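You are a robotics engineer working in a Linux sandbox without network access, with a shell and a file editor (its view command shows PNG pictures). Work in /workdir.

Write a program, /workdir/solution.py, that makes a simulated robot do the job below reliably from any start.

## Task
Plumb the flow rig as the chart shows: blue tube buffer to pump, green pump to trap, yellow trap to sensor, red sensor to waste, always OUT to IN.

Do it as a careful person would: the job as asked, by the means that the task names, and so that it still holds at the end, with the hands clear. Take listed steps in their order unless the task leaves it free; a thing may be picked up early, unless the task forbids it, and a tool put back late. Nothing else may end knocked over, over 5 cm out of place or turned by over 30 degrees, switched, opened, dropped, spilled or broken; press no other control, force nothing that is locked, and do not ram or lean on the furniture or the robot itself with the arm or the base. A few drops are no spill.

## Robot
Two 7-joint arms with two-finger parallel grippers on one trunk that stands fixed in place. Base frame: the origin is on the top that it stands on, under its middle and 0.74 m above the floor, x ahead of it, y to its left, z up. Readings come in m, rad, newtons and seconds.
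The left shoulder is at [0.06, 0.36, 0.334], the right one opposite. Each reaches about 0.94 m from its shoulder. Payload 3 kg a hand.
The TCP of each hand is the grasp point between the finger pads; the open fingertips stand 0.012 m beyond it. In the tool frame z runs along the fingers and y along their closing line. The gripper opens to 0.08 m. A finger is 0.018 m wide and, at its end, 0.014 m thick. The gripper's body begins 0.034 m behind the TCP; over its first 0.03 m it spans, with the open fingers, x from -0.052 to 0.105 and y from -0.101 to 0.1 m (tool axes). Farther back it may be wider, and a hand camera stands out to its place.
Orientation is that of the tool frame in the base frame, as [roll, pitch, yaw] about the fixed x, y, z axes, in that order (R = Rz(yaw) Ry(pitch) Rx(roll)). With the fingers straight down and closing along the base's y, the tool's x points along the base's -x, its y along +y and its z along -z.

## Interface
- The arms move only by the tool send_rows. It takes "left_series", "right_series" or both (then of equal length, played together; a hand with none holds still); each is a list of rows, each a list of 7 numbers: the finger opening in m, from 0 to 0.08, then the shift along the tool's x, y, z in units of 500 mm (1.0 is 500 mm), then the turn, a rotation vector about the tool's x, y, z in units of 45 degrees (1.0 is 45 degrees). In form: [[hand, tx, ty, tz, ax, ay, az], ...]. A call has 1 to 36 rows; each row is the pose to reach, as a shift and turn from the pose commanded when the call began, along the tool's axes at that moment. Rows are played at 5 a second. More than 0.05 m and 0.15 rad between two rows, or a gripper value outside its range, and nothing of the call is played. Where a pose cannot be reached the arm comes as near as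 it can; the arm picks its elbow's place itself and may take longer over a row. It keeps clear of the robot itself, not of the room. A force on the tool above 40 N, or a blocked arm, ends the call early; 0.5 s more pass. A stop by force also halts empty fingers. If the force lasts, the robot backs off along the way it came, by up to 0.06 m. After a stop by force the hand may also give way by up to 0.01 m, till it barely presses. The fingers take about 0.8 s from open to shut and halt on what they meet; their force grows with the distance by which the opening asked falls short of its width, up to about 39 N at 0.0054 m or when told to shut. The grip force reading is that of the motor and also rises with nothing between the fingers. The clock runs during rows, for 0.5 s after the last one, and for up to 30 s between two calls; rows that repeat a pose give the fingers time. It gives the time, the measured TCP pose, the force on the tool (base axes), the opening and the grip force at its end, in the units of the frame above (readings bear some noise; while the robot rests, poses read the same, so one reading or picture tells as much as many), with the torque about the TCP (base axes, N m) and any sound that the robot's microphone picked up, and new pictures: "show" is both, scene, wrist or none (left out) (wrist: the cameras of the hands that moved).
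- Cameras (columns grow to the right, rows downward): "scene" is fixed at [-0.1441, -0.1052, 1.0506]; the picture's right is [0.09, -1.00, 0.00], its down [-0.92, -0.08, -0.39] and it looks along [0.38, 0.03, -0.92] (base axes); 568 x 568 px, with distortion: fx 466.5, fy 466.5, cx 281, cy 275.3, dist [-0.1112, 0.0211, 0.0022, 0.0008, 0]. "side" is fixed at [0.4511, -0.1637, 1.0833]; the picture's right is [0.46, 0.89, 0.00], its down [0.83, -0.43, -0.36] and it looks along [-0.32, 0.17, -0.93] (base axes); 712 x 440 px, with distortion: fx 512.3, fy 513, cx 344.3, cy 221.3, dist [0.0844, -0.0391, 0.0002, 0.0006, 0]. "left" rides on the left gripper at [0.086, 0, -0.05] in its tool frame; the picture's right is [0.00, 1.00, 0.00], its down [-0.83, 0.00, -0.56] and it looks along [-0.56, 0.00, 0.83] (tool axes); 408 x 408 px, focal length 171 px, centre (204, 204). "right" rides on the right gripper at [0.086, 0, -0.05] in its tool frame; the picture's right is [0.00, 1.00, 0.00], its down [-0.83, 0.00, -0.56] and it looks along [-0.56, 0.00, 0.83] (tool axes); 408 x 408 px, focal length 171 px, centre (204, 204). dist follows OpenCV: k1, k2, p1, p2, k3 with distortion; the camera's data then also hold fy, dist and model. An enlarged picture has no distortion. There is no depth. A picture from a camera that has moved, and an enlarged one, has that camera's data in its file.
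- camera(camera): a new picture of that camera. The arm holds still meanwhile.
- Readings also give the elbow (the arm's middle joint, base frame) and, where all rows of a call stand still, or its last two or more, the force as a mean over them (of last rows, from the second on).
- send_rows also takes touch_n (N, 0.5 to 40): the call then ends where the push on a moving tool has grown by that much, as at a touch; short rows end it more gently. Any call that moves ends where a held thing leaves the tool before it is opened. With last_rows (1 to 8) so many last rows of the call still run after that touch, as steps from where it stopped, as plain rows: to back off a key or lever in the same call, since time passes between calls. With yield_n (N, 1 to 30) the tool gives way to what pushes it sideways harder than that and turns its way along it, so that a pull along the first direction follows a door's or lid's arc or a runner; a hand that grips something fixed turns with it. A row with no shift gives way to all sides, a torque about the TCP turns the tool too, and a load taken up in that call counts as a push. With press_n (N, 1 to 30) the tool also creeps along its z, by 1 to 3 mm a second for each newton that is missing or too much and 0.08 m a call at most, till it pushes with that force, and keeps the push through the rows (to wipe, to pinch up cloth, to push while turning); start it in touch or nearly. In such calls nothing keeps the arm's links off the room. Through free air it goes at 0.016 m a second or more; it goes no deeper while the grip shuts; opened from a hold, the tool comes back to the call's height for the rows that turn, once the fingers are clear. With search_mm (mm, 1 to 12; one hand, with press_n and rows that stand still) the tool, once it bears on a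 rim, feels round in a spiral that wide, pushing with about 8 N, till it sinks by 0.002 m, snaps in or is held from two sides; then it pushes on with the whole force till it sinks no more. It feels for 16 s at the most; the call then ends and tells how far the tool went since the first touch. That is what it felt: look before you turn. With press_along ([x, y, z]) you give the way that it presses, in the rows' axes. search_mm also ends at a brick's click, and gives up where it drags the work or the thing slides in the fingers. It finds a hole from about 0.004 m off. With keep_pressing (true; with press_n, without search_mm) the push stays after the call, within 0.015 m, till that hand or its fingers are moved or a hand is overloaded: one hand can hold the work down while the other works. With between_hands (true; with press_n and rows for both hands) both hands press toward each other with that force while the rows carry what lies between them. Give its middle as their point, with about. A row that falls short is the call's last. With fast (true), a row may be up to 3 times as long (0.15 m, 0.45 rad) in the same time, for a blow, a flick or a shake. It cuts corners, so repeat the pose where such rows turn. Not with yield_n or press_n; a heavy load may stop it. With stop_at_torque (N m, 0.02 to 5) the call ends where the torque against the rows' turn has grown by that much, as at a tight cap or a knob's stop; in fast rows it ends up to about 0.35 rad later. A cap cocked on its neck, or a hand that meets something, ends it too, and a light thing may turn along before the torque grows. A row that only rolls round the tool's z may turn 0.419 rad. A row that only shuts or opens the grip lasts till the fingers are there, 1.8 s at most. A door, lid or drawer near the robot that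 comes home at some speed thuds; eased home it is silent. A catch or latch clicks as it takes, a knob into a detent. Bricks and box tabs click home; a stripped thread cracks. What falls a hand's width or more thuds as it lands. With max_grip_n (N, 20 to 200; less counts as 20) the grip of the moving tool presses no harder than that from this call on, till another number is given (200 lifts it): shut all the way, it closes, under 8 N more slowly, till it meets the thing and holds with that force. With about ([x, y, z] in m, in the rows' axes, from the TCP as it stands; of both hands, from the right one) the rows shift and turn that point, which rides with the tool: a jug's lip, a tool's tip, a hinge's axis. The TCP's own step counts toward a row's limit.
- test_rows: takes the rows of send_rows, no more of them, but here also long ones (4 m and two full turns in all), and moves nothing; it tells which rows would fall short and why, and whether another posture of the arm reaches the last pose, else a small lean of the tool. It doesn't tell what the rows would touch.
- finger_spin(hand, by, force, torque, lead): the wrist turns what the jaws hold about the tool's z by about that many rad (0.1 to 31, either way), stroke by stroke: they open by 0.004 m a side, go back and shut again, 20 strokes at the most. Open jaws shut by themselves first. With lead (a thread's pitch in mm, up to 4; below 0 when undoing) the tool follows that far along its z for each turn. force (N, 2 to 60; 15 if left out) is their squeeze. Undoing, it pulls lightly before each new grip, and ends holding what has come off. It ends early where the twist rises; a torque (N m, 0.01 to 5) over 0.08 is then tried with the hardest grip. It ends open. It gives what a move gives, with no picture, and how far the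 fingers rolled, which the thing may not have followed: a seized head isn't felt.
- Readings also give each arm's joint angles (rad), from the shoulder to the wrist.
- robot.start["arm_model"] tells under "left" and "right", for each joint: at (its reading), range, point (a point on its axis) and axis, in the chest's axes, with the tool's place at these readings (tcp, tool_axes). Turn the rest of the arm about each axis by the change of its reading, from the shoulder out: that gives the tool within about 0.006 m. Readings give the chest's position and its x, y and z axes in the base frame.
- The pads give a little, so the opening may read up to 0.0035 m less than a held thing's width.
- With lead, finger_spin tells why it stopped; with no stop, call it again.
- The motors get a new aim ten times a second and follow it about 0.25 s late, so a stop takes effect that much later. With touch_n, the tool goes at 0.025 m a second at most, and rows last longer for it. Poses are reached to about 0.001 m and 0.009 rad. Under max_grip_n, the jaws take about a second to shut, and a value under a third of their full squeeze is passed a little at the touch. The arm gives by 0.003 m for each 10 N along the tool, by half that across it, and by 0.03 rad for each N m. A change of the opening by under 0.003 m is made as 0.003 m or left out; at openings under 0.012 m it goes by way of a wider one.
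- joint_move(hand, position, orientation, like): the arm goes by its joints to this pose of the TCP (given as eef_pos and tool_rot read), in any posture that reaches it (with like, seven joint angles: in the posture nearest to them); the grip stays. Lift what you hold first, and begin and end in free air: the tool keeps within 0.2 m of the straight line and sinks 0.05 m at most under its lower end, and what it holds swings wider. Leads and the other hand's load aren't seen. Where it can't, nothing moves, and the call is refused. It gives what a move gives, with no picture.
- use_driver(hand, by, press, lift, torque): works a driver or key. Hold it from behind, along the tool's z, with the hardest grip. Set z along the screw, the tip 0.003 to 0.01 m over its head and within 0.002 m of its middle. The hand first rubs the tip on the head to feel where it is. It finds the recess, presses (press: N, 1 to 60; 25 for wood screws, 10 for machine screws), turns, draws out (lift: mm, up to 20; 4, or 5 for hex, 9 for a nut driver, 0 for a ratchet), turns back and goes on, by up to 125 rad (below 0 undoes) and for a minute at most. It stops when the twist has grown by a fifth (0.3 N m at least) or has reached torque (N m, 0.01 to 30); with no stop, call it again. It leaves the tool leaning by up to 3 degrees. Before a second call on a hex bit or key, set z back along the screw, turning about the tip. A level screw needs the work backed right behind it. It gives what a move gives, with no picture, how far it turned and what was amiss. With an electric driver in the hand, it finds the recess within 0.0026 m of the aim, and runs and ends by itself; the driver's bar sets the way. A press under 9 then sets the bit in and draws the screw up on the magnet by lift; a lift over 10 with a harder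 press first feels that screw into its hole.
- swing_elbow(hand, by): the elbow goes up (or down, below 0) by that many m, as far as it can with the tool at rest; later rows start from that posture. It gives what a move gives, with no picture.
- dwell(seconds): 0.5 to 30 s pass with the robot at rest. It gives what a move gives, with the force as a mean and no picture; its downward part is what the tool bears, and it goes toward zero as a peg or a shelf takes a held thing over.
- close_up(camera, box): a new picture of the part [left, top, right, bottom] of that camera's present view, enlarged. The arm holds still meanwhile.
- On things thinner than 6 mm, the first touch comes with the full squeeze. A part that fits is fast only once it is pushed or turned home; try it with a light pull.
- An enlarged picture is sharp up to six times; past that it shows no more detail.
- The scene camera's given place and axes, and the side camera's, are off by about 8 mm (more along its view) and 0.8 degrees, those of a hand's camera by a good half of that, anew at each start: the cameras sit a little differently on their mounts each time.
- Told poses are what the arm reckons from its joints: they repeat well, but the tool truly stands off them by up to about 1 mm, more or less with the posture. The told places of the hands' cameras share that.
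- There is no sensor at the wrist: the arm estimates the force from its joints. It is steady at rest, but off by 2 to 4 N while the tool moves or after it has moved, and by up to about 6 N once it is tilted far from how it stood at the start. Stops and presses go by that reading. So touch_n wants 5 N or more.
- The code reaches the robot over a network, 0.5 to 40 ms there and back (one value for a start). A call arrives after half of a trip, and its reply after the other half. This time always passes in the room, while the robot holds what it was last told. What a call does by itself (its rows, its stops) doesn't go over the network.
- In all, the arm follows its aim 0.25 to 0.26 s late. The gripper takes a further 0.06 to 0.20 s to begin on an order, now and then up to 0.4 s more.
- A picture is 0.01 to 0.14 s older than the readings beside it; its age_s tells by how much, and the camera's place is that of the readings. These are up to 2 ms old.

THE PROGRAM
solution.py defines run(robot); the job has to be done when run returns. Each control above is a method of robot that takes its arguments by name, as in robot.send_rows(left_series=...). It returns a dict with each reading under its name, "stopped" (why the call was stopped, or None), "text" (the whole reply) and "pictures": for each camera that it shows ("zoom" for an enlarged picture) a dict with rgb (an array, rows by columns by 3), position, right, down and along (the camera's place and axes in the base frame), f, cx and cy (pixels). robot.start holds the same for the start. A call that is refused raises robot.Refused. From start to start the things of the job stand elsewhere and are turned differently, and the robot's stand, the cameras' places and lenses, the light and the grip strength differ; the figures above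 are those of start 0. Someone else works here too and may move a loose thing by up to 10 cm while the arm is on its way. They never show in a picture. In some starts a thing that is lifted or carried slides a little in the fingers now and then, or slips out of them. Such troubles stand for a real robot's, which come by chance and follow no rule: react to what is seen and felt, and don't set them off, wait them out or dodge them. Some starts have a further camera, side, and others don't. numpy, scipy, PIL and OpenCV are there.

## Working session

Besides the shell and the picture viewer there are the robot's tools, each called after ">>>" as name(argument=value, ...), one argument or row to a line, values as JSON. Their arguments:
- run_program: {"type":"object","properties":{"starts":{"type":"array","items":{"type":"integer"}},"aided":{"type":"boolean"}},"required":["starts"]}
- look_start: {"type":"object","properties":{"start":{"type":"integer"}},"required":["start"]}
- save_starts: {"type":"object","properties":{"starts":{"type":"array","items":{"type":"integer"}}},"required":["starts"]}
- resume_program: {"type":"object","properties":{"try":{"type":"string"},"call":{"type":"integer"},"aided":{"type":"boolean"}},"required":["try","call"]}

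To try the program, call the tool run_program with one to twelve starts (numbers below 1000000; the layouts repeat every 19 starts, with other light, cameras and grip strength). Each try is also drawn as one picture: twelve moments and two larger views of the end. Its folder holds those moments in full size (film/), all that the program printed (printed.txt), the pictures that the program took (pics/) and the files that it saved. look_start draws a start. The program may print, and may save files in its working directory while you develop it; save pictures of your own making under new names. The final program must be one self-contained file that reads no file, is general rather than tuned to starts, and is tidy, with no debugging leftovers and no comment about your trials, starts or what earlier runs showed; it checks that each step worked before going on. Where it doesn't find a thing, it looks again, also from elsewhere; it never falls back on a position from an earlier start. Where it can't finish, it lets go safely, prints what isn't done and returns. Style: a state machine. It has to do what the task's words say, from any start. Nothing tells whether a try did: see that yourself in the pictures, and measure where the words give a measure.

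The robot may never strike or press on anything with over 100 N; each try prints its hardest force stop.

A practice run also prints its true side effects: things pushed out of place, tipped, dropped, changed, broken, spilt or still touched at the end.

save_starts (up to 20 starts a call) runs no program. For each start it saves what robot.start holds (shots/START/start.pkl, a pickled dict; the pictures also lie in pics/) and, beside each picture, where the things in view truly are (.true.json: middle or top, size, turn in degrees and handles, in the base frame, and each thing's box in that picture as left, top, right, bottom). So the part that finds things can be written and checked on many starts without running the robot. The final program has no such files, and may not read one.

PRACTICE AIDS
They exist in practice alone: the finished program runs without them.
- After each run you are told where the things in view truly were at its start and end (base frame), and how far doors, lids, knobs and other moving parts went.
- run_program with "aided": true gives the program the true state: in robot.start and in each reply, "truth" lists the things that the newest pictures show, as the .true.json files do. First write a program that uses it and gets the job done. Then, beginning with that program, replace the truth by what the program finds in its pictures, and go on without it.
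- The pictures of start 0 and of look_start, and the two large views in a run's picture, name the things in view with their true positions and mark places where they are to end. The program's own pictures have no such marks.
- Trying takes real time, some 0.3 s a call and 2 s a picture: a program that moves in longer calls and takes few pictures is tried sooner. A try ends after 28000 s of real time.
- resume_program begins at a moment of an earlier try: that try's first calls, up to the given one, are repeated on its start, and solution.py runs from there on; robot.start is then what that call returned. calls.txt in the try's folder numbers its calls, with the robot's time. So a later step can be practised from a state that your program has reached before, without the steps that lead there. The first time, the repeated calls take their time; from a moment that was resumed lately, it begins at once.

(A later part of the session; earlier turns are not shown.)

```bash
cd /workdir; cat src/a_model.py src/d_move.py
```

```text
"""Plumb the flow rig: join each module's OUT to the next one's IN with the tube of its colour.

The program is a state machine (class Plumber). Each hand's camera is first calibrated on the
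rig's ports. The last two tubes are then stowed in the sidings, the free table to either side of
the rig, so that they won't lie under the loops of the first two. Then, tube by tube, each
connector is looked for, measured from three sides, gripped by its collar (after being laid out
afresh if it lies badly), carried to its port and pressed in until it snaps.
Lengths are in metres and angles in degrees, in the base frame unless a comment says otherwise.
"""
import contextlib
import itertools
from dataclasses import dataclass, field, replace

import cv2
import numpy as np
from scipy.optimize import least_squares
from scipy.spatial.transform import Rotation

# The job: the colour of each tube, the module whose OUT it leaves and the one whose IN it enters.
JOB = (("blue", "BUFFER", "PUMP"), ("green", "PUMP", "TRAP"),
       ("yellow", "TRAP", "SENSOR"), ("red", "SENSOR", "WASTE"))

# The build of the rig. Its frame: x into the panel, y along it to the left, z up from the table.
MODULES = ("BUFFER", "TRAP", "PUMP", "SENSOR", "WASTE")
MODULE_PITCH, MODULE_WIDTH, MODULE_DEPTH, MODULE_HEIGHT = 0.112, 0.096, 0.095, 0.085
MODULE_TOPS = {"BUFFER": (0.031, 0.19), "TRAP": (0.0185, 0.14), "PUMP": (0.031, 0.11),
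               "SENSOR": (0.036, 0.098), "WASTE": (0.031, 0.19)}  # radius and height
PORT_OFFSETS = {"IN": 0.026, "OUT": -0.026}  # a module's only port is in its middle
PORT_HEIGHT, PORT_HOLE, PORT_RING = 0.047, 0.0034, 0.0082
BAND_HEIGHT = 0.0745
WALLS = np.array([0.355, 0.63])  # behind the rig and to its left

# A connector along its axis, from its middle: (rear, front, radius) of each part.
COLLAR, RELIEF, NOSE = (-0.013, 0.011, 0.0065), (-0.021, -0.013, 0.0035), (0.011, 0.021, 0.003)
TUBE_RADIUS, TUBE_LENGTH = 0.0023, 0.36

# Paints after white balance: hue, its tolerance, and the saturations of "none" and "all".
PAINTS = {"blue": (226, 14, 0.20, 0.48), "green": (132, 30, 0.12, 0.32),
          "yellow": (49, 21, 0.30, 0.58), "red": (0, 20, 0.26, 0.54)}

# The sidings: the middle of the left one, and the corner at which it begins.
SIDING_MIDDLE, SIDING_CORNER = (0.44, 0.46), (0.29, 0.31)

UP = np.array([0.0, 0.0, 1.0])
CIRCLE = np.array([[np.cos(turn), np.sin(turn)] for turn in np.radians(np.arange(0, 360, 12))])


def unit(vector):
    return vector / np.linalg.norm(vector, axis=-1, keepdims=True)


def wrap(angle):
    return (angle + 180.0) % 360.0 - 180.0


def grid(*ranges):
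    """All combinations of the values in the ranges, along a new last axis."""
    return np.stack(np.meshgrid(*ranges, indexing="ij"), axis=-1)


def attitude(yaw=0.0, pitch=0.0, roll=0.0):
    """The axes (as columns) of a thing that points along +x, turned left, nose up and rolled."""
    return Rotation.from_euler("ZYX", [yaw, -pitch, roll], degrees=True).as_matrix()


def tool_axes(yaw=0.0, tilt=0.0, roll=0.0):
    """Fingers down and the camera behind them; a positive tilt points the fingers forward."""
    return attitude(yaw, tilt, roll) @ np.diag([-1.0, 1.0, -1.0])


def in_siding(points):
    return (points[..., 0] > SIDING_CORNER[0]) & (np.abs(points[..., 1]) > SIDING_CORNER[1])


def heading_of(direction):
    return np.degrees(np.arctan2(direction[1], direction[0]))


def pitch_of(direction):
    return np.degrees(np.arcsin(np.clip(direction[2], -1.0, 1.0)))


@dataclass(frozen=True)
class Port:
    """A port of the rig and the colour that belongs in it."""
    colour: str
    module: str
    kind: str

    def __str__(self):
        return f"{self.colour} tube in {self.module} {self.kind}"

    @property
    def partner(self):
        """The port for the tube's other end."""
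        return next(port for port in PORTS if port.colour == self.colour and port != self)


PORTS = [Port(colour, module, kind) for colour, source, sink in JOB
         for module, kind in ((source, "OUT"), (sink, "IN"))]


@dataclass
class Pose:
    position: np.ndarray
    axes: np.ndarray

    def __matmul__(self, other):
        return Pose(self.place(other.position), self.axes @ other.axes)

    def place(self, points):
        return self.position + np.asarray(points) @ self.axes.T

    def inverse(self):
        return Pose(-self.position @ self.axes, self.axes.T)

    def shifted(self, shift):
        return Pose(self.position + shift, self.axes)

    def drawn_back(self, distance):
        return self.shifted(-distance * self.axes[:, 2])

    def at_height(self, z):
        return self.shifted((z - self.position[2]) * UP)

    def is_near(self, other, distance, turn):
        return (np.linalg.norm(self.position - other.position) < distance
                and np.abs(self.axes - other.axes).max() < np.radians(turn))

    def towards(self, goal, step, turn=0.12):
        """Poses on the straight way to the goal, at most step (m) and turn (rad) apart."""
        shift = goal.position - self.position
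        twist = Rotation.from_matrix(self.axes.T @ goal.axes).as_rotvec()
        count = int(max(np.linalg.norm(shift) / step, np.linalg.norm(twist) / turn)) + 1
        return [Pose(self.position + part * shift,
                     self.axes @ Rotation.from_rotvec(part * twist).as_matrix())
                for part in np.arange(1, count + 1) / count]


@dataclass
class Connector:
    centre: np.ndarray
    axis: np.ndarray  # from the tube to the nose
    quality: float = 1.0

    def at(self, along):
        return self.centre + np.multiply.outer(along, self.axis)

    def rims(self, rear, front, radius):
        """Points round the two ends of a cylinder on the connector's axis."""
        side = unit(np.cross(self.axis, UP + [1e-3, 0.0, 0.0]))
        ring = CIRCLE @ np.array([side, np.cross(self.axis, side)])
        return (self.at([rear, front])[:, None] + radius * ring).reshape(-1, 3)


class Rig:
    """Where the rig stands: the middle of its panel's foot, and its turn."""

    def __init__(self, x, y, z, yaw):
        self.pose = np.array([x, y, z, yaw])
        self.origin, self.yaw, self.axes = self.pose[:3], yaw, attitude(yaw)
        self.inward = self.axes[:, 0]

    def to_base(self, points):
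        return self.origin + np.asarray(points) @ self.axes.T

    def to_rig(self, points):
        return (np.asarray(points) - self.origin) @ self.axes

    @staticmethod
    def module_y(module):
        return MODULE_PITCH * ((len(MODULES) - 1) / 2 - MODULES.index(module))

    @classmethod
    def port_y(cls, port):
        paired = sum(other.module == port.module for other in PORTS) > 1
        return cls.module_y(port.module) + paired * PORT_OFFSETS[port.kind]

    def mouth(self, port):
        return self.to_base([0.0, self.port_y(port), PORT_HEIGHT])

    def outward(self, port):
        """The way along the panel from the port's partner to the port."""
        return np.sign(self.port_y(port) - self.port_y(port.partner)) * self.axes[:, 1]

    def seat(self, port):
        """A connector that is home in this port."""
        return Connector(self.mouth(port) - COLLAR[1] * self.inward, self.inward)

    def siding(self, side):
        """The middle of the siding on that side."""
        return np.array([SIDING_MIDDLE[0], self.origin[1] + side * SIDING_MIDDLE[1], 0.0])

    def clearance(self, points, plugged):
        """The least distance of the points from the rig, the plugged connectors and the walls."""
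        half = self.module_y(MODULES[0]) + MODULE_PITCH / 2
        reach = (COLLAR[1] - RELIEF[0]) / 2
        # Upright blocks: middle x and y, half length and width, a radius round that, and height.
        blocks = [(MODULE_DEPTH / 2, 0.0, MODULE_DEPTH / 2, half, 0.0, MODULE_HEIGHT)]
        blocks += [(0.046, self.module_y(module), 0.0, 0.0, radius, height)
                   for module, (radius, height) in MODULE_TOPS.items()]
        blocks += [(-reach, self.port_y(port), reach, COLLAR[2], 0.0, PORT_HEIGHT + COLLAR[2])
                   for port in plugged]
        blocks, local = np.array(blocks), self.to_rig(points)[:, None]
        beside = np.maximum(np.abs(local[..., :2] - blocks[:, :2]) - blocks[:, 2:4], 0.0)
        beside = np.maximum(np.linalg.norm(beside, axis=-1) - blocks[:, 4], 0.0)
        apart = np.hypot(beside, np.maximum(local[..., 2] - blocks[:, 5], 0.0))
        return float(min(apart.min(), (WALLS - local[..., :2]).min()))


# ---------------------------------------------------------------------------------------------
# Moving
# ---------------------------------------------------------------------------------------------

CAMERA_PLACE = np.array([0.086, 0.0, -0.05])
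CAMERA_AXES = np.array([[0.0, 1.0, 0.0], [-0.827, 0.0, -0.563], [-0.563, 0.0, 0.827]])
CAMERA_FOCAL, CAMERA_SIZE = 171.0, 408
PARK_JOINTS = [0.95, -0.26, -1.25, 1.9, -0.25, 1.4, -0.3]  # the shoulder turned out of the way
TRAVEL_HEIGHTS = (0.076, 0.11, 0.14, 0.18, 0.22)


class Setback(Exception):
    """A step didn't work; the message says how."""


class Arm:
    """One arm with its hand and camera. side is +1 for the left arm and -1 for the right."""

    def __init__(self, robot, readings, name, side):
        self.robot, self.readings, self.name, self.side = robot, readings, name, side
        self.opening = min(readings[name + "_width"], 0.08)
        self.mount, self.white, self.rig = np.zeros(6), None, None
        self.park_pose = self.mirrored(0.54, 0.42, 0.55)
        self.heard, self.heard_pop = "", False
        self.trail, self.pull = [], np.zeros(3)  # poses passed; the force of the last catch

    @property
    def pose(self):
        turn = Rotation.from_euler("xyz", self.readings[self.name + "_tool_rot"])
        return Pose(np.array(self.readings[self.name + "_eef_pos"]), turn.as_matrix())

    @property
    def width(self):
        return self.readings[self.name + "_width"]

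    @property
    def beside(self):
        """Whether the hand is over its siding."""
        return bool(in_siding(self.pose.position))

    @property
    def twisted(self):
        """Whether upper arm or forearm has crept round so far that it may run out of travel."""
        joints = self.readings[self.name + "_joint angles"]
        return abs(joints[2]) > 0.6 or abs(joints[4]) > 1.5

    def mirrored(self, x, y, z, tilt=0.0, yaw=0.0):
        """The pose that is to this arm what the given one is to the left arm."""
        return Pose(np.array([x, y * self.side, z]), tool_axes(yaw * self.side, tilt))

    def ready_pose(self, beside):
        return self.mirrored(*(SIDING_MIDDLE if beside else (0.25, -0.02)), 0.29)

    def note(self, reply):
        self.readings.update(reply)
        self.heard = str(reply.get("heard", ""))
        self.heard_pop |= "pop" in self.heard
        return reply

    def series(self, poses):
        back, rows = self.pose.inverse(), []
        for pose in poses:
            local = back @ pose
            turn = Rotation.from_matrix(local.axes).as_rotvec() / (np.pi / 4)
            among_tubes = self.opening == 0.08 and pose.position[2] < 0.1  # don't spread there
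            opening = min(self.width, 0.08) if among_tubes else self.opening
            rows.append([float(value) for value in (opening, *local.position / 0.5, *turn)])
        return {self.name + "_series": rows}

    def send(self, poses, **options):
        reply = self.note(self.robot.send_rows(**self.series(poses), **options))
        self.trail += poses if self.miss(poses[-1]) < 0.01 else [self.pose]
        return reply

    def path(self, goals, step):
        return [pose for start, goal in zip((self.pose, *goals), goals)
                for pose in start.towards(goal, step)]

    def move(self, *goals, step=0.04):
        """Go through free air from goal to goal and come to rest at the last."""
        poses = self.path(goals, step) + [goals[-1]] * 2
        for first in range(0, len(poses), 36):
            stopped = self.send(poses[first:first + 36])["stopped"]
            if stopped:
                raise Setback(stopped)

    def is_pulled(self, limit):
        self.pull = np.array(self.readings[self.name + "_contact_force"])
        return np.linalg.norm(self.pull) > limit

    def haul(self, goals, limit, retreat):
        """Draw a tube slowly from goal to goal, and tell whether it came along.

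        If it catches, the hand goes back the way it came, by retreat (m) at most."""
        poses, passed = self.path(goals, 0.02), [self.pose]
        if self.is_pulled(limit + 3.0):
            return False
        while poses:
            stopped = self.send(poses[:36], touch_n=limit)["stopped"]
            count = np.argmin([self.miss(pose) for pose in poses[:36]]) + 1 if stopped else 36
            passed += poses[:count]
            if stopped and "as much as was asked" not in stopped:
                raise Setback(stopped)
            if self.is_pulled(limit - 1.5 if stopped else limit + 3.0):
                self.move(*passed[-2::-1][:round(retreat / 0.02)], step=0.02)
                return False
            poses = self.path(poses[count:], 0.025)
        self.move(goals[-1])
        return True

    def retrace(self, height):
        """Go back the way the hand came, leaving out its dips, till it is that high."""
        poses = [pose for pose in reversed(self.trail) if pose.position[2] > 0.07]
        lower = list(itertools.takewhile(lambda pose: pose.position[2] < height, poses))
        if len(lower) < len(poses):
            self.set_opening(0.02)
            self.move(*poses[:len(lower) + 1])

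    def raise_whole(self, height):
        """Turn the whole arm about its shoulder, till the hand is that high; the wrist rests."""
        outward = unit((self.pose.position - SHOULDER * [1, self.side, 1]) * [1, 1, 0])
        poses = [about_shoulder(self.side, pitch=turn * outward[0], roll=turn * outward[1])
                 @ self.pose for turn in range(0, 60, 4)]
        self.move(*[pose for pose in poses if pose.position[2] < height])

    def miss(self, goal):
        """How far the fingertips and the hand are from where they should be."""
        probes = np.array([[0.0, 0.0, 0.0], [0.0, 0.1, -0.03], [0.1, 0.0, -0.05]])
        return np.linalg.norm(self.pose.place(probes) - goal.place(probes), axis=1).max()

    def feel_to(self, *goals):
        """Go slowly from goal to goal, ending at a touch. Returns how far short the hand is."""
        poses = self.path(goals, max(0.005, self.miss(goals[-1]) / 30)) + [goals[-1]]
        self.send(poses[:36], touch_n=7.0)
        return np.linalg.norm(self.pose.position - goals[-1].position)

    def push(self, poses, direction, force=30, **options):
        """Go through the poses while pushing firmly that way. Returns whether something snapped."""
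        along = (direction @ self.pose.axes).tolist()
        self.send(poses, press_n=force, press_along=along, **options)
        return "snap" in self.heard

    def set_opening(self, opening):
        self.opening = opening
        self.send([self.pose] * 2)

    def can_reach(self, *poses):
        return "fall short" not in self.robot.test_rows(**self.series(poses))["text"]

    def swing_to(self, pose, joints=None):
        """Go by the joints to a high pose, in a posture like the given one or with the elbow up."""
        x, y, _ = pose.drawn_back(WRIST_BACK).position * [1, self.side, 1] - SHOULDER
        bearing, yaw = float(np.arctan2(-y, x)), np.radians(heading_of(-pose.axes[:, 0]))
        joints = joints or [bearing, -0.3, 0.0, 2.5, 0.0, 0.95, bearing + self.side * float(yaw)]
        turn, self.trail = Rotation.from_matrix(pose.axes).as_euler("xyz"), []
        reply = self.note(self.robot.joint_move(hand=self.name, position=pose.position.tolist(),
                                                orientation=turn.tolist(), like=joints))
        if reply["stopped"] or self.miss(pose) > 0.02:
            raise Setback(reply["stopped"] or f"the {self.name} arm fell short")

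    def look(self, points=None):
        """A picture from this hand's camera, enlarged about the points if any are given."""
        if points is None:
            picture = self.note(self.robot.camera(camera=self.name))["pictures"][self.name]
        else:
            local = self.pose.inverse().place(points) - CAMERA_PLACE - self.mount[:3]
            local = local @ CAMERA_AXES.T
            pixels = CAMERA_SIZE / 2 + CAMERA_FOCAL * local[:, :2] / np.maximum(local[:, 2:], 0.02)
            pixels = np.clip(pixels, 0, CAMERA_SIZE)
            half = max(np.ptp(pixels, axis=0).max(), CAMERA_SIZE / 6) / 2
            middle = np.clip((pixels.min(0) + pixels.max(0)) / 2, half, CAMERA_SIZE - half)
            box = [int(value) for value in (*(middle - half), *(middle + half))]
            picture = self.note(self.robot.close_up(camera=self.name, box=box))["pictures"]["zoom"]
        if self.white is None:
            self.white = white_of(picture)
        return View(picture, self.pose.axes, self.mount, self.white)


def around(point, reach, height=0.0):
    """The corners of a box about a point."""
    return point + grid([-reach, reach], [-reach, reach], [-height, height]).reshape(-1, 3)
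```

```bash
cd /workdir; sed -n 1,440p src/e_job.py
```

```text
# ---------------------------------------------------------------------------------------------
# The state machine
# ---------------------------------------------------------------------------------------------

MOST_LOOKS = 24  # for one port
MOST_STOWING_LOOKS = 8
MOST_SECOND_LOOKS = 7  # for a tube's second end, before the tube is begun afresh
MOST_IDLE_LOOKS = 3
MOST_FRESH_STARTS = 3  # for one tube
MOST_INSPECTIONS = 12
MOST_SETBACKS = 30
PLUGGING_LIMIT = 0.1  # how far toward its own side an arm can plug
# Places (x, y, tilt) by way of which the left hand may travel; leaning back unwinds the arm.
DETOURS = ([], [(0.215, -0.04, 8.0)], [(0.22, -0.04, -10.0)])
# The way (x, y, z, tilt, yaw) of the left hand round the rig's corner to its siding, with a tube
# hanging from it; the right one mirrors it.
HOIST_WAY = ((0.30, 0.0, 0.44, -20), (0.31, 0.14, 0.44, -20), (0.31, 0.28, 0.44, -20),
             (0.33, 0.43, 0.44, -20), (0.42, 0.49, 0.44, 0, 90))
# The way on which each hand lets a hanging tube down, on the side where no tube is plugged yet.
LANDING_WAYS = {"left": ((0.25, -0.2, 0.44, 0), (0.25, -0.2, 0.25, 0), (0.24, -0.2, 0.12, 10)),
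                "right": ((0.29, 0.15, 0.44, -20), (0.26, 0.14, 0.24, -10), (0.24, 0.06, 0.14, 0))}
# How the left hand may turn and roll to get at a port, plainest first; the right one mirrors it.
APPROACHES = np.array([(0, 0), (0, 8), (0, -8), (0, 15), (0, -15), (0, 22), (0, -22), (-2, -15),
                       (-2, -22), (-3.5, -22), (-3.5, -28)])
# Shifts along the panel (mm, sideways and upward) that free a connector which sticks half way.
WIGGLE = [(0, 0)] * 5 + [(0, -1), (0, -2), (0, -2), (1, -1), (1, 1), (0, 2), (0, 2), (-1, 1),
                         (-1, -1), (0, 0)]


@dataclass
class Effort:
    """What has been tried for the port in hand."""
    port: Port
    keeper: Arm = None  # the arm that is to stow the tube, if it isn't to be plugged yet
    looks: int = 0
    idle_looks: int = 0  # since the tube was last moved
    blind_looks: int = 0  # those of them that showed no end of it
    snags: int = 0
    rechecked: bool = False
    stuck: set = field(default_factory=set)  # arms that found no good grip as things lie
    too_short: set = field(default_factory=set)  # arms that didn't reach the port
    bad_grips: list = field(default_factory=list)
    used_spots: list = field(default_factory=list)


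class Plumber:
    """Each state is a method that returns the next state; None ends the job."""

    def __init__(self, robot):
        self.robot = robot
        readings = dict(robot.start)
        self.arms = [Arm(robot, readings, "left", 1), Arm(robot, readings, "right", -1)]
        self.arm = None  # the arm at work; the other one is parked
        self.plugged, self.given_up, self.begun_afresh = set(), [], []
        self.effort = self.grip = self.overview = self.target = self.failed_state = None
        self.crept, self.reseated = [], []  # ports whose connector has crept out a little
        self.to_stow = [Effort(PORTS[-4], self.arms[1]), Effort(PORTS[-1], self.arms[0])]
        self.stowed = {}  # for a colour, the arm in whose siding it lies
        self.ends, self.connectors, self.clouds = [], [], {}
        self.setbacks = self.inspections = 0
        self.verified = False

    def run(self):
        state = self.clear_the_way
        while state is not None and self.setbacks < MOST_SETBACKS + 5:
            try:
                state = state()
            except (Setback, self.robot.Refused) as setback:
                print(f"{state.__name__}: {setback}")
                self.setbacks += 1
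                self.failed_state, state = state, self.recover
        missing = [str(port) for port in PORTS if port not in self.plugged]
        print("Not done: " + "; ".join(missing) if missing else "All four tubes are plugged in.")

    # --- getting about ------------------------------------------------------------------------

    @property
    def rig(self):
        return self.arm.rig

    @property
    def popped(self):
        """Whether a connector was heard to come out since the last inspection."""
        return any(arm.heard_pop for arm in self.arms) and self.inspections < MOST_INSPECTIONS

    @property
    def among_tubes(self):
        """Whether the hand is where it may catch on a plugged tube."""
        return bool(self.plugged) and not self.arm.beside

    def other_arm(self):
        return self.arms[self.arm is self.arms[0]]

    def room(self, pose):
        """How far the hand and the connector in it would be from the rig at this pose."""
        if self.rig is None:
            return np.inf
        points = hand_points(pose, self.arm.opening)
        if self.holding() and self.grip.on_collar:
            points = np.r_[points, (pose @ self.grip.held).place([[NOSE[1], 0.0, -NOSE[2]]])]
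        return self.rig.clearance(points, self.plugged)

    def slack(self, pose):
        """The length of tube to spare between the hand at this pose and the end that is plugged."""
        if not self.holding() or self.effort.port.partner not in self.plugged:
            return np.inf
        held, stub = min(self.grip.spot, RELIEF[0]), 0.03  # the tube leaves each hold straight
        tail = (pose @ self.grip.held).place([held - stub, 0.0, 0.0])
        root = self.rig.seat(self.effort.port.partner).at(RELIEF[0] - stub)
        return TUBE_LENGTH + held + RELIEF[0] - 2 * stub - np.linalg.norm(tail - root)

    def routes(self, goal):
        """Ways to the goal that pass over the tubes and clear the rig, the most direct first."""
        here, side = self.arm.pose, self.arm.side
        gap = min(trunk_gap(here, side), trunk_gap(goal, side)) - 0.008
        margin = min(0.005, self.room(here), self.room(goal)) - 0.001
        spare = min(0.0, self.slack(here), self.slack(goal)) - 0.015
        choices = [TRAVEL_HEIGHTS] if self.holding() else [TRAVEL_HEIGHTS[1:], TRAVEL_HEIGHTS[:1]]
        if here.is_near(goal, 0.025, 20) and min(here.position[2], goal.position[2]) > 0.04:
            yield [goal]
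        for heights, detour in itertools.product(choices, [[]] if self.arm.beside else DETOURS):
            for height, slant in itertools.product(heights, (False, True)):
                start, end = (pose.drawn_back(rise / -pose.axes[2, 2]) if slant else
                              pose.shifted(rise * UP) for pose in (here, goal)
                              for rise in [max(height - pose.position[2], 0.0)])
                middle = [self.arm.mirrored(x, y, height, tilt) for x, y, tilt in detour]
                way = [here, start, *middle, end, goal]
                legs = [(a, b) for a, b in zip(way, way[1:]) if not a.is_near(b, 0.002, 0.5)]
                if all(self.room(pose) > margin and self.slack(pose) > spare
                       and trunk_gap(pose, side) > gap
                       for a, b in legs for pose in a.towards(b, 0.015)):
                    yield [b for _, b in legs[:-1]] + [goal]
                    break

    def route(self, goal, *then):
        """A way to the goal that the arm can follow, also on through further poses; or None."""
        return next((way for way in self.routes(goal) if self.arm.can_reach(*way, *then)), None)

    def travel(self, goal):
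        """Go to the goal, or as near to it as the arm comes.

        An empty hand rises from among the tubes gently, and gives way to one that clings to it."""
        arm = self.arm
        rising = self.among_tubes and not self.holding() and arm.pose.position[2] < 0.085
        for limit in (6.0, 6.0, 7.0, 8.0, 15.0):
            way = self.route(goal)
            if way is None and not self.holding() and arm.pose.position[2] < 0.15:
                opening = arm.opening
                arm.retrace(0.15)
                arm.opening, rising, way = opening, False, self.route(goal)
            way = way or [*self.routes(goal), None][0]
            if way is None:
                raise Setback("there is no clear way")
            if not rising:
                return self.follow(*way)
            if arm.haul(way, limit, 0.02):
                return None
            aside = arm.pose.shifted(0.025 * unit(arm.pull * [1, 1, 0] - 2.0 * self.rig.inward))
            if self.room(aside) > 0.0:
                arm.move(aside, step=0.012)
        raise Setback("a tube clings to the hand")

    def follow(self, *way):
        """Go along a way; with a tube in the hand, gently enough not to pull the others out.

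        A tube that catches with one end plugged may be winding round another one. It is taken
        all the way back, to be drawn out by its plugged end."""
        if not (self.holding() and self.among_tubes):
            return self.arm.move(*way, step=0.025 if self.holding() else 0.04)
        effort = self.effort
        winding = effort.port.partner in self.plugged and self.grip.spot > -0.1
        limit = min(6.0 + 1.5 * effort.snags ** 2, 30.0)
        if not self.arm.haul(way, limit, 0.5 if winding else 0.04):
            effort.snags += 1
            effort.idle_looks = MOST_IDLE_LOOKS * winding
            self.note_bad_grip()
            self.put_down()
            raise Setback("the tube is caught")

    def first_in_reach(self, options, approach):
        """The first option with a pose that the hand gets to by way of approach(option)."""
        failed = []
        for option in options:
            if len(failed) < 40 and not any(option.pose.is_near(pose, 0.02, 3) for pose in failed):
                if self.route(approach(option), option.pose):
                    return option
                failed.append(option.pose)
        return None

    def come_up(self):
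        """Bring the working hand up to its ready pose, in a posture with the elbow on top."""
        arm, ready = self.arm, self.arm.ready_pose(self.arm.beside)
        if arm.miss(ready) > 0.01:
            self.travel(ready)
        if arm.pose.position[2] < 0.24:
            arm.raise_whole(0.31)
        if arm.pose.position[2] < 0.24:
            raise Setback("the hand doesn't come up")
        if arm.twisted or arm.miss(ready) > 0.01:
            arm.swing_to(ready)

    def put_arm_away(self):
        if self.arm is not None:
            self.come_up()
            self.arm.swing_to(self.arm.park_pose, PARK_JOINTS)
            self.arm = None

    def take_arm(self, arm, beside=False):
        """Bring this arm to work, before the rig or in its siding, and park the other one."""
        if arm is not self.arm or arm.beside != beside:
            self.put_arm_away()
            self.arm = arm
            arm.swing_to(arm.ready_pose(beside))
        elif arm.twisted:
            self.come_up()

    def look(self, points=None):
        """A picture from the working hand, without the connectors that are plugged in."""
        view = self.arm.look(points)
        for port in self.plugged:
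            view.hide(self.rig.seat(port).rims(RELIEF[0], COLLAR[1], COLLAR[2] + 0.0015))
        return view

    def holding(self):
        return (self.grip is not None and self.arm.opening == 0.0
                and self.arm.width > self.grip.widths[0])

    def let_go(self, gap=0.011, retreat=0.0):
        """Open the fingers by gap, retreat from the panel, and draw the hand back along them."""
        self.grip = None
        self.arm.set_opening(float(np.clip(self.arm.width + gap, 0.018, 0.08)))
        clear = self.arm.pose.shifted(-retreat * self.rig.inward)
        self.arm.move(clear, clear.drawn_back(0.024), step=0.012)

    def leave_port(self):
        """A push leaves the arm aiming into the panel, so the hand first has to back away."""
        self.let_go(0.02, 0.008)

    def put_down(self):
        """Lower what the hand holds to just above the table, and let go of it."""
        arm = self.arm
        if self.holding() and arm.pose.position[2] > 0.3 and not arm.beside:
            arm.move(*(arm.mirrored(*place) for place in LANDING_WAYS[arm.name]), step=0.02)
        if self.holding():
            arm.feel_to(arm.pose.at_height(0.028))
        self.grip = None
        arm.set_opening(max(arm.opening, 0.025))

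    def back_off(self):
        """Get the hand out of a tight place, by the first of a few ways that is free."""
        here = self.arm.pose
        goals = [here.shifted(shift) for shift in (
            [0.015, 0.0, 0.025], [0.0, 0.0, 0.03], [-0.02, 0.0, 0.02], [-0.02, 0.0, 0.0],
            [0.0, -0.04 * np.sign(here.position[1]), 0.01])]
        for goal in sorted(goals, key=lambda goal: -min(self.room(goal), 0.006)):
            if self.room(goal) > 0.0:
                with contextlib.suppress(Setback):
                    return self.arm.move(goal, step=0.015)

    def can_deliver(self, arm):
        """Whether this arm can take the connector where it is to go: to its port, or a siding."""
        if self.effort.keeper:
            return arm is self.effort.keeper
        return (arm.side * self.rig.mouth(self.effort.port)[1] < PLUGGING_LIMIT
                and arm.name not in self.effort.too_short)

    def is_final(self, grip, arm):
        """Whether that can be done with this grip, without setting the connector down again."""
        fit = grip.fit_to_plug and grip.port == self.effort.port
        return (grip.fit_to_hoist if self.effort.keeper else fit) and self.can_deliver(arm)

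    # --- getting ready ------------------------------------------------------------------------

    def clear_the_way(self):
        """Park both hands high above their sidings."""
        for arm in sorted(self.arms, key=lambda arm: arm.side * arm.pose.position[1]):
            x, y, z = arm.pose.position
            arm.opening = 0.08
            arm.move(Pose(np.array([min(x, 0.54), y, max(z, 0.42)]), tool_axes()), arm.park_pose)
            arm.swing_to(arm.park_pose, PARK_JOINTS)
        return self.find_the_rig

    def find_the_rig(self):
        """With each hand: find the rig, then calibrate the camera on its ports."""
        for arm in self.arms:
            for y, tilt in ((0.0, 12.0), (-0.08, 5.0), (0.05, 20.0)):
                if arm.rig is None:
                    self.take_arm(arm)
                    self.come_up()
                    arm.move(arm.mirrored(0.23, y, 0.24, tilt))
                    self.calibrate_arm(arm, find_rig(arm.look()))
            if arm.rig is None:
                print(f"The {arm.name} camera doesn't find the rig.")
                return self.finish
        return self.choose_port

    def calibrate_arm(self, arm, rough):
        if rough is None:
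            return
        arm.rig, views, side, result = rough, [], arm.side, None
        try:
            for y, z, yaw, tilt, roll in ((0.03, 0.11, -30, 10, 0), (-0.04, 0.11, 25, 10, 0),
                                          (-0.14, 0.11, 0, 20, 0), (-0.10, 0.16, 0, -10, 15)):
                self.travel(Pose(rough.to_base([-0.065, y * side, z]),
                                 tool_axes(rough.yaw + yaw * side, tilt, roll * side)))
                field_of_view = CAMERA_PLACE + around(UP, 0.82) @ CAMERA_AXES
                views.append(arm.look(arm.pose.place(field_of_view)))
            result = calibrate(views, rough)
        finally:
            arm.mount, arm.rig = result or (np.zeros(6), None)

    # --- finding a connector ------------------------------------------------------------------

    def choose_port(self):
        """Take the tubes in their order; a port that was given up gets a second turn at the end."""
        waiting = [port for port in PORTS
                   if port not in self.plugged and self.given_up.count(port) < 2]
        if self.to_stow:
            self.effort = self.to_stow.pop(0)
            self.take_arm(self.effort.keeper)
            return self.seek
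        if self.crept and not waiting:
            return self.reseat
        if self.popped or not (waiting or self.verified or self.inspections >= MOST_INSPECTIONS):
            return self.inspect
        if not waiting:
            return self.finish
        self.effort = Effort(min(waiting, key=self.given_up.count))
        return self.seek

    @property
    def loose(self):
        """Whether neither end of the tube in hand is plugged."""
        return self.effort.port.partner not in self.plugged

    def port_for(self, end, ends):
        """Each end of a loose tube goes to the port on its own side, or the tube would twist.

        The sides are told near the tube's bend, as its legs may lie crossed."""
        port = self.effort.port
        others = [one for one in ends if np.linalg.norm(one.centre - end.centre) > 0.015]
        if not self.loose or len(others) != 1:
            return port
        ahead, apart = self.rig.inward, end.centre - others[0].centre
        if end.axis @ others[0].axis > 0.0:
            ahead, apart = end.axis + others[0].axis, end.at(-0.11) - others[0].at(-0.11)
        same_side = np.cross(ahead, apart)[2] * self.rig.outward(port)[1] > 0.0
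        return port if same_side else port.partner

    def start_with_far_port(self, place):
        """Of a loose tube's ports the farther comes first, as its end tows the other one along."""
        effort = self.effort
        ports = (effort.port, effort.port.partner)
        if self.loose and not (effort.looks or effort.keeper or set(ports) & set(self.given_up)):
            effort.port = max(ports, key=lambda port: abs(self.rig.mouth(port)[1] - place[1]))

    def siding_to_search(self):
        """The arm in whose siding the tube is to be sought next; None for before the rig."""
        likeliest = self.stowed.get(self.effort.port.colour)
        places = sorted([None, *self.arms], key=lambda place: place is not likeliest)
        return places[self.effort.blind_looks // 3 % 3] if self.loose else None

    def seek(self):
        """Look over the whole table for a loose end of the right colour, and choose an arm."""
        effort, keeper = self.effort, self.siding_to_search()
        if self.popped:
            return self.inspect
        if effort.keeper and (keeper or effort.looks >= MOST_STOWING_LOOKS):
            return self.choose_port
        if effort.looks >= MOST_LOOKS:
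            self.given_up.append(effort.port)
            return self.choose_port
        hopeless = effort.idle_looks >= MOST_IDLE_LOOKS or effort.looks >= MOST_SECOND_LOOKS
        fresh_starts = self.begun_afresh.count(effort.port.colour)
        if hopeless and not self.loose and fresh_starts < MOST_FRESH_STARTS:
            return self.unplug
        self.arm.opening = 0.08
        if not (keeper and self.arm.beside):
            self.take_overview()
        if keeper:
            x, y = ((0.0, 0.0), (0.02, 0.05), (-0.07, -0.03))[effort.idle_looks % 3]
            self.ends, self.target = [], self.rig.siding(keeper.side) + [x, y * keeper.side, 0.0]
            self.start_with_far_port(self.target)
            self.take_arm(keeper, beside=True)
            return self.survey
        if not self.ends:
            self.target = self.rig.to_base([-0.1, (0.0, 0.17, -0.17)[effort.idle_looks % 3], 0.0])
            return self.survey
        self.start_with_far_port(np.mean([end.centre for end in self.ends], axis=0))
        ends = sorted(self.ends, key=lambda end: self.port_for(end, self.ends) != effort.port)
        place = ends[effort.idle_looks // 2 % len(ends)].centre
        close = [end.centre for end in ends if np.linalg.norm(end.centre - place) < 0.1]
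        self.target = np.mean(close, axis=0)
        self.take_arm(min(self.arms, key=lambda arm: self.arm_cost(arm, place)))
        return self.survey

    def take_overview(self):
        """Look at all the table before the rig, and note where the tube's free ends seem to be."""
        self.take_arm(self.arm)
        y = (0.0, -0.1, 0.04)[self.effort.idle_looks // 2 % 3]
        self.travel(self.arm.mirrored(self.rig.origin[0] - 0.02, y, 0.24, -20.0))
        self.overview = self.look()
        ends = spot_connectors([self.overview], self.effort.port.colour, self.rig, np.zeros(3),
                               (COLLAR[2],), 0.3, reach=0.4)[:1 + self.loose]
        self.ends = [end for end in ends if end.quality > ends[0].quality - 0.25]

    def arm_cost(self, arm, place):
        """Arms work best on the side away from them; the one that can deliver is preferred."""
        effort = self.effort
        ys = arm.side * np.array([place[1], self.rig.mouth(effort.port)[1]])
        hardship = strain(Pose(place + 0.008 * UP, tool_axes(0.0, 13.0)), arm.side)
        return (20.0 * (arm.name in effort.stuck) + 2.0 * min(hardship, 4.0)
                + (10.0 if effort.keeper else 2.0) * (not self.can_deliver(arm))
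                + 0.5 * (arm is not self.arm) + 8.0 * max(*ys, 0.03))

    def measure(self):
        """Measure the connectors and the tubes about the target from three sides."""
        effort, arm, views = self.effort, self.arm, []
        effort.looks += 1
        effort.idle_looks += 1
        arm.opening = 0.08
        if arm.beside:
            x, y, _ = self.rig.siding(arm.side) * [1, arm.side, 1]
            area = around(self.target, 0.14)
            stands = [(x + 0.02, y, 0.18, -15.0)]
            stands += [(x - 0.02, y + aside, 0.16, -6.0) for aside in (0.055, -0.055)]
        else:
            x, y = self.rig.origin[0], np.clip(arm.side * self.target[1], -0.12, 0.0)
            area = around(np.r_[min(self.target[0] - 0.02, x - 0.11), self.target[1], 0.0], 0.125)
            stands = [(x - 0.02, y, 0.18, -20.0)]
            stands += [(x - 0.075, y + aside, 0.16, -6.0) for aside in (0.08, -0.08)]
        for stand in stands:
            self.travel(arm.mirrored(*stand))
            views.append(self.look(area))
        self.connectors = measure_connectors(views, effort.port.colour, self.rig, self.target)
        self.clouds = {colour: np.r_[tube_points(views, colour, self.rig),
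                                     nose_points(views, colour, self.rig, self.target)]
                       for colour in PAINTS}

    def survey(self):
```

```bash
cd /workdir; sed -n 441,870p src/e_job.py
```

```text
        """Take a close look at the loose ends, and at their tube for places to grip it."""
        effort = self.effort
        self.measure()
        effort.blind_looks += not self.connectors
        for port, connector in itertools.product((effort.port, effort.port.partner),
                                                 self.connectors):
            depth, beside = self.depth_in(port, connector)
            if beside < 0.003 and depth > NOSE[1] - NOSE[0] - 0.0015:
                self.plugged.add(port)
                return self.choose_port
        return self.choose_grip if self.connectors else self.seek

    def depth_in(self, port, connector):
        """How deep the nose's tip is in the port, and how far from the port's axis."""
        depth, side, height = (connector.at(NOSE[1]) - self.rig.mouth(port)) @ self.rig.axes
        return depth, np.hypot(side, height)

    def ranked_grips(self, grips, arm):
        """The grips that this arm may reach, with what they cost it, the cheapest first.

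        The oftener the connector has been laid out in vain, the dearer it is to do so again."""
        detour = min(1.65 + 0.6 * len(self.effort.used_spots), 5.0)
        ranked = [replace(grip, cost=grip.cost + strain(grip.pose, arm.side)
                          + detour * (not self.is_final(grip, arm))) for grip in grips]
        return sorted((grip for grip in ranked if grip.cost < np.inf), key=lambda grip: grip.cost)

    def choose_grip(self):
        """Take the cheapest grip that the arm reaches, unless the other arm has a better one."""
        effort, grips, scene = self.effort, [], (self.clouds, self.rig, self.plugged)
        for connector in self.connectors:
            port = self.port_for(connector, max(self.connectors, self.ends, key=len))
            for grip in possible_grips(connector, port, *scene):
                grip.cost += (1.0 if effort.keeper else 3.0) * (port != effort.port)
                risk = winding_risk(grip.point, port, *scene)
                grip.cost += 20.0 * risk / (1 + len(effort.used_spots) // 2)
                for bad in effort.bad_grips:
                    grip.cost += 2.0 * np.exp(-np.linalg.norm(grip.pose.position - bad) / 0.01)
                if not self.arm.beside or (grip.facing and in_siding(grip.pose.position)):
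                    grips.append(grip)
        own, other = (self.ranked_grips(grips, arm) for arm in (self.arm, self.other_arm()))
        if other and not effort.stuck:
            own = [grip for grip in own if grip.cost < other[0].cost + 1.2]
        self.arm.opening = 0.025
        self.grip = self.first_in_reach(own, lambda grip: grip.way_in[0])
        if self.grip is not None:
            return self.hover
        effort.stuck = {self.arm.name}
        return self.seek

    # --- taking it ----------------------------------------------------------------------------

    def hover(self):
        """Stand over the place to be gripped and check that the connector still lies there."""
        grip, effort = self.grip, self.effort
        above, colour = grip.way_in[0], effort.port.colour
        self.arm.opening = grip.opening
        self.travel(above)
        if self.arm.miss(above) > 0.008:
            self.note_bad_grip()
            raise Setback("the hand doesn't get over the connector")
        view = self.look(around(grip.point, 0.035, 0.01))
        if grip.on_collar:
            seen = fit_connector([view], colour, grip.connector, (0.004, 0.004, 0.0003, 8, 1))
            shift = np.linalg.norm(seen.centre - grip.connector.centre)
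            there = seen.quality > 0.6 and shift < 0.003
        else:
            patch = grip.point + grid(*[np.linspace(-0.005, 0.005, 5)] * 2, [0.0])[:, :, 0]
            there = view.sample(view.paints[colour] + view.covered(colour), patch).max() > 0.5
        if there or effort.rechecked:
            effort.rechecked = False
            return self.take
        effort.rechecked, self.grip = True, None
        return self.seek

    def note_bad_grip(self):
        """Shun this place from now on; after three bad grips the other arm gets a turn."""
        self.effort.bad_grips.append(self.grip.pose.position)
        if len(self.effort.bad_grips) % 3 == 0:
            self.effort.stuck = {self.arm.name}

    def take(self):
        """Feel down to the connector, shut the fingers and judge by their width what they hold."""
        grip, arm, effort = self.grip, self.arm, self.effort
        if arm.feel_to(*grip.way_in[1:]) < 0.006:
            arm.set_opening(0.0)
        if not self.holding() or arm.width > grip.widths[1]:
            self.note_bad_grip()
            self.let_go()
            return self.seek
        effort.stuck, effort.idle_looks, effort.blind_looks = set(), 0, 0
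        grip.fit_to_plug &= arm.pose.is_near(grip.pose, 0.003, 5)
        grip.held = arm.pose.inverse() @ grip.pose @ grip.held
        grip.held.position[1] = 0.0
        depth, beside = self.depth_in(effort.port, grip.connector)
        if depth > 0.0 and beside < 0.005 and self.is_final(grip, arm):
            return self.press
        out = arm.pose.shifted(way_out(grip, arm.pose, self.clouds) + 0.002 * UP)
        out = out if self.room(out) > 0.003 else arm.pose
        self.follow(out, out.drawn_back(0.024))
        if arm.beside:
            return self.fetch
        if not self.is_final(grip, arm):
            return self.lay_out
        return self.stow if effort.keeper else self.carry

    def check_hold(self):
        if not self.holding():
            raise Setback("the connector slipped out")

    def hoist(self, way):
        """Carry a hanging tube along a high way, noting where it would be if it fell."""
        for place in way:
            self.check_hold()
            if self.arm.pose.position[2] < 0.3:
                self.note_bad_grip()
                raise Setback("the tube doesn't come up")
            self.arm.swing_to(self.arm.mirrored(*place))
            self.stowed[self.effort.port.colour] = self.arm if self.arm.beside else None

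    def lift_clear(self):
        """Draw the whole tube up from among the others."""
        y = min(self.arm.side * self.arm.pose.position[1], 0.1)
        self.travel(self.arm.mirrored(0.27, y, 0.36, -5.0))

    def let_down(self, way=()):
        """Bring a hanging tube along the way to before the rig, and let it down, still held."""
        above, *down = LANDING_WAYS[self.arm.name]
        self.hoist([*(place for place in way if place[1] > above[1]), above])
        self.arm.move(*(self.arm.mirrored(*place) for place in down), step=0.02)
        self.check_hold()
        self.connectors, self.grip.connector.centre = [], self.arm.pose.position * [1, 1, 0]

    def stow(self):
        """Lift the whole tube off the table, and lay it down in the arm's siding."""
        side = self.arm.side
        self.lift_clear()
        self.hoist(HOIST_WAY)
        self.travel(Pose(self.rig.siding(side) + [-0.03, 0.04 * side, 0.05], tool_axes(90 * side)))
        self.check_hold()
        self.put_down()
        return self.choose_port

    def fetch(self):
        """Lift the whole tube out of the siding, and bring it before the rig."""
        self.travel(self.arm.mirrored(*HOIST_WAY[-1]))
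        self.let_down(HOIST_WAY[-2::-1])
        return self.carry if self.is_final(self.grip, self.arm) else self.lay_out

    def free_space(self, place):
        """How far the other tubes are from a place on the table, as the overview showed them."""
        offsets = 0.002 * grid(np.arange(-40, 26), np.arange(-25, 26), [0.0])[:, :, 0]
        lying = np.r_[place[:2], TUBE_RADIUS] + offsets
        rise = PORT_HEIGHT + 0.008 + self.rig.to_rig(lying)[..., :1] / 3  # of a tube from a port
        hanging = lying + np.clip(rise, 0.0, PORT_HEIGHT) * UP
        (x, y, _), view, free = np.moveaxis(offsets, -1, 0), self.overview, 0.05
        for colour in set(PAINTS) - {self.effort.port.colour}:
            hung = any(port.colour == colour for port in self.plugged)
            taken = view.sample(view.paints[colour], hanging if hung else lying) > 0.4
            tail = 0.04 * hung  # a hanging tube would also prop up the tube behind the connector
            free = np.hypot(1.2 * (x - np.clip(x, -tail, 0.0)), y)[taken].min(initial=free)
        return free

    def lane(self):
        """The y at which the connector in hand is best laid, and the cost per metre off it."""
        port = self.grip.port
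        in_a_loop = any(Rig.port_y(other) < Rig.port_y(port) < Rig.port_y(other.partner)
                        for other in self.plugged if other.partner in self.plugged)
        if len(self.plugged) > 1 and not in_a_loop:
            return self.rig.mouth(port)[1], 15.0
        return (self.arm.pose.position[1] + self.rig.mouth(port)[1]) / 2, 6.0

    def place_cost(self, place):
        """How badly the connector in hand would lie at this place, for its next grip."""
        port, y, (lane, price) = self.grip.port, place[1], self.lane()
        best_depth = 0.06 if MODULE_TOPS[port.module][1] > 0.15 else 0.075
        cost = 30 * abs(self.rig.to_rig(place)[0] + best_depth) + price * abs(y - lane)
        cost += 70 * (0.05 - self.free_space(place))
        sides = [arm.side for arm in self.arms if self.can_deliver(arm)]
        cost += 40 * max(sum(sides) * y - 0.04, 0.0)  # within easy reach of an arm that can deliver
        others = [one for one in self.connectors
                  if one is not self.grip.connector and self.grip.trailing < 0.04]
        for other in others if self.loose else [self.rig.seat(port.partner)]:
            apart = (place - other.centre) @ self.rig.outward(port)  # on the port's side
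            cost += 70 * np.clip(0.05 - apart, 0.0, 0.04)
        for used in self.effort.used_spots:
            cost += np.exp(-np.linalg.norm(place - used) / 0.02)
        return cost

    def laying_places(self):
        """Places for the front of the stiff piece in the hand, with where the connector would end.

        Returns a list of (cost, place, end), the best first."""
        start, partner, places = self.grip.connector.centre, self.grip.port.partner, []
        for depth, y in itertools.product((0.05, 0.06, 0.075, 0.09, 0.11, 0.14),
                                          np.arange(-0.21, 0.211, 0.015)):
            place = np.array([self.rig.to_base([-depth, y, 0.0])[0], y, COLLAR[2]])
            if partner in self.plugged and np.linalg.norm(place - self.rig.mouth(partner)) > 0.21:
                continue
            distance = np.linalg.norm(start - place) + 1e-6
            end = place + (start - place) * min(self.grip.trailing / distance, 1.0)
            cost = self.place_cost(end) + 40 * max(self.arm.side * y - 0.06, 0.0)
            cost += 80 * max(min(self.grip.trailing, 0.05) - np.linalg.norm(end - start), 0.0)
            places.append((cost, place, end))
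        return sorted(places, key=lambda place: place[0])[:90]

    def laying_poses(self):
        """Grips as they could be set down to make the connector lie better, the best first."""
        grip, arm, options = self.grip, self.arm, []
        spare = min(0.015, self.slack(arm.pose) + 0.02)
        hand = grip.held.inverse().shifted([grip.trailing, 0.0, 0.0])
        share = min(grip.trailing / 0.08, 1.0)  # of the trailing tube in the connector's heading
        for (cost, place, end), heading, pitch in itertools.product(
                self.laying_places(), range(-180, 180, 15), (0, 10, -10)):
            pose = Pose(place, attitude(self.rig.yaw + heading, pitch)) @ hand
            height = max(pose.position[2] + abs(pitch) / 3000, lowest_height(pose.axes))
            pose = pose.at_height(height + 0.001)
            hardship = strain(pose, arm.side)
            if (hardship < 3.0 and abs(heading_of(-pose.axes[:, 0])) < 120
                    and pose.place(HAND_BODY)[:, 2].min() > 0.012
                    and self.slack(pose) > spare and self.room(pose) > 0.005):
                bend = share * wrap(heading_of(end - place) - heading)
                across = abs(wrap(heading + bend))
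                needed = 0.04 + 0.1 * np.sin(np.radians(min(across, 180 - across) - 25))
                total = cost + (1 - 0.6 * share) * across / 25 + abs(bend) / 60 + abs(pitch) / 30
                total += 60 * max(needed + self.rig.to_rig(end)[0], 0.0)  # room to grip it again
                options.append(replace(grip, point=end, pose=pose, cost=total + hardship))
        return sorted(options, key=lambda option: option.cost)

    def lay_out(self):
        """Lay the connector in a free place before the rig, pointing at it, for a better grip."""
        arm, effort = self.arm, self.effort
        chosen = self.first_in_reach(self.laying_poses(), lambda one: one.pose.shifted(0.025 * UP))
        if chosen is None:
            self.note_bad_grip()
            self.put_down()
            self.back_off()
            return self.seek
        self.target = chosen.point
        effort.used_spots.append(self.target)
        self.travel(chosen.pose.shifted(0.025 * UP))
        self.check_hold()
        arm.feel_to(chosen.pose)
        carry_on = self.grip.on_collar and self.can_deliver(arm)
        self.let_go()
        return self.survey if carry_on and effort.looks < 3 and not arm.twisted else self.seek

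    # --- plugging it --------------------------------------------------------------------------

    def plug_pose(self, gap, yaw, roll):
        """The hand's pose that holds the nose that gap before the port.

        The nose points up a little, as the push bends the wrist the other way. Further pushes
        with the same grip try other slopes."""
        axes = attitude(self.rig.yaw + yaw, (2, 6, -2)[self.grip.presses % 3], roll)
        tip = self.rig.mouth(self.effort.port) - gap * self.rig.inward
        return Pose(tip - NOSE[1] * axes[:, 0], axes) @ self.grip.held.inverse()

    def way_to_port(self):
        """Poses that lead before the port, the last being the one to press from; or None."""
        for yaw, roll in self.arm.side * APPROACHES:
            before = self.plug_pose(0.012, 3 * yaw, roll)
            start, home = self.plug_pose(0.004, yaw, roll), self.plug_pose(-0.011, yaw, roll)
            if self.rig.clearance(home.place(HAND_BODY), self.plugged) > 0.0015:
                way = self.route(before, start, home)
                if way:
                    return way + [start]
        return None

    def carry(self):
        """Bring the connector before its port."""
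        way = self.way_to_port()
        if way is None:
            other_can = self.can_deliver(self.other_arm())
            self.effort.too_short = {self.arm.name} if other_can else set()
            return self.lay_out
        self.follow(*way[:-1])
        return self.aim

    def aim(self):
        """Look how the connector now sits in the fingers, and set its nose before the hole."""
        arm, grip = self.arm, self.grip
        self.check_hold()
        expected = arm.pose @ grip.held
        view = arm.look(around(expected.position, 0.015, 0.015))
        seen = measure_held(view, self.effort.port.colour, expected)
        if seen is None:
            grip.held = arm.pose.inverse() @ expected.shifted(-0.012 * UP)  # it may hang lower
            return self.lay_out
        grip.held = arm.pose.inverse() @ seen
        grip.held.position[1] = 0.0
        sound = grip.presses < 3 and grip.lean < MOST_LEAN + 6 and not grip.by_the_rim
        way = sound and self.way_to_port()
        if not way:
            return self.lay_out
        arm.move(*way, step=0.008)
        if arm.miss(way[-1]) > 0.006:
            raise Setback("the hand doesn't get to the port")
        return self.press

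    def press(self):
        """Press the connector in till it snaps, feeling for the hole and if need be wiggling it.

        The search starts narrow, as a wide one cocks a nose that is already in the hole."""
        arm, port, inward = self.arm, self.effort.port, self.rig.inward
        aimed = arm.pose.position
        snapped = arm.push([arm.pose] * 3, inward, search_mm=2.0 + 1.5 * self.grip.presses)
        if not snapped and self.holding():
            off_line = ((arm.pose.position - aimed) @ self.rig.axes)[1:]
            shifts = (0.001 * np.array(WIGGLE) - off_line) @ self.rig.axes[:, 1:].T
            snapped = arm.push([arm.pose.shifted(shift) for shift in shifts], inward)
        if snapped:
            self.plugged.add(port)
            self.verified = False
            self.leave_port()
            return self.choose_port
        self.grip.presses += 1
        arm.move(arm.pose.shifted(-0.02 * inward), step=0.005)
        return self.aim

    # --- checking and ending ------------------------------------------------------------------

    def inspect(self):
        """Look at every port; those whose collar doesn't meet the panel are to be done again."""
        self.inspections += 1
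        for arm in self.arms:
            arm.heard_pop = False
        arm, unseen, self.crept = self.arm, set(self.plugged), []
        arm.opening = 0.08
        self.take_arm(arm)
        for y in -arm.side * np.array([0.17, 0.0, -0.17, 0.1, -0.1]):
            seats = {port: self.rig.seat(port) for port in unseen
                     if abs(self.rig.port_y(port) - y) < 0.13}
            if not seats:
                continue
            place = self.rig.to_base([-0.05, y, 0.15])
            place[1] = arm.side * np.clip(arm.side * place[1], -0.18, 0.08)
            self.travel(Pose(place, tool_axes(self.rig.yaw, -5.0)))
            view = arm.look(np.concatenate([around(seat.centre, 0.03) for seat in seats.values()]))
            gaps = {}
            for port, seat in seats.items():
                seen = fit_connector([view], port.colour, seat, (0.004, 0.001, 0.0001, 2, 1))
                gap = (seat.centre - seen.centre) @ self.rig.inward
                if seen.quality > 0.6 and gap < 0.0035:
                    gaps[port] = gap
            unseen -= set(gaps)
            flush = min([0.0002, *gaps.values()])
            self.crept += [port for port, gap in gaps.items()
                           if gap - flush > 0.0005 + 0.001 * self.reseated.count(port)]
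        self.plugged -= unseen
        self.verified = True
        return self.choose_port

    def take_seated(self, port):
        """Take hold of the connector in this port, which becomes the port in hand."""
        self.effort, seat = Effort(port), self.rig.seat(port)
        self.take_arm(self.arm if self.arm.side * seat.centre[1] < 0.05 else self.other_arm())
        self.grip = make_grip(port, seat, PLUG_SPOT, seat.at(PLUG_SPOT), seat.axis, self.rig.yaw,
                              24.0, 0.009)
        arm = self.arm
        arm.opening = self.grip.opening + 0.003
        for yaw, roll in arm.side * APPROACHES:
            home = self.plug_pose(NOSE[0] - NOSE[1], yaw, roll)
            free = self.rig.clearance(home.place(HAND_BODY), self.plugged) > 0.002
            way = free and self.route(home.drawn_back(0.03), home)
            if way:
                arm.move(*way)
                if arm.feel_to(home) < 0.003:
                    arm.set_opening(0.0)
                break
        return self.holding() and arm.width < self.grip.widths[1]

    def reseat(self):
        """Press a connector that has crept out a little home again."""
        self.reseated.append(self.crept.pop())
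        self.verified = False
        if self.take_seated(self.reseated[-1]):
            self.arm.push([self.arm.pose] * 5, self.rig.inward, force=22)
        self.leave_port()
        return self.choose_port

    def unplug(self):
        """A tube's second end can't be had: pull out the first one, and lay the tube out afresh."""
        port = self.effort.port.partner
        self.begun_afresh.append(port.colour)
        if not self.take_seated(port):
            self.leave_port()
            return self.choose_port
        self.plugged.discard(port)
        self.arm.move(self.arm.pose.shifted(-0.025 * self.rig.inward), step=0.005)
        self.arm.heard_pop = False
        self.check_hold()
        self.lift_clear()
        self.let_down()
        return self.lay_out

    def recover(self):
        """After a setback: put down what is held, get the hand clear and look afresh."""
        arm = self.arm
        if arm is None:
            return self.clear_the_way if self.setbacks < MOST_SETBACKS else None
        on_its_way = self.failed_state in (self.take, self.carry, self.aim, self.press)
        if self.holding() and on_its_way and not arm.beside:
            self.back_off()
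            return self.lay_out
        self.put_down()
        self.back_off()
        if self.setbacks >= MOST_SETBACKS:
            return self.finish
        if any(arm.rig is None for arm in self.arms):
            return self.find_the_rig
        busy = self.effort is not None and self.effort.port not in self.plugged
        return self.seek if busy else self.choose_port

    def finish(self):
        self.put_arm_away()
        return None


def run(robot):
    Plumber(robot).run()
```

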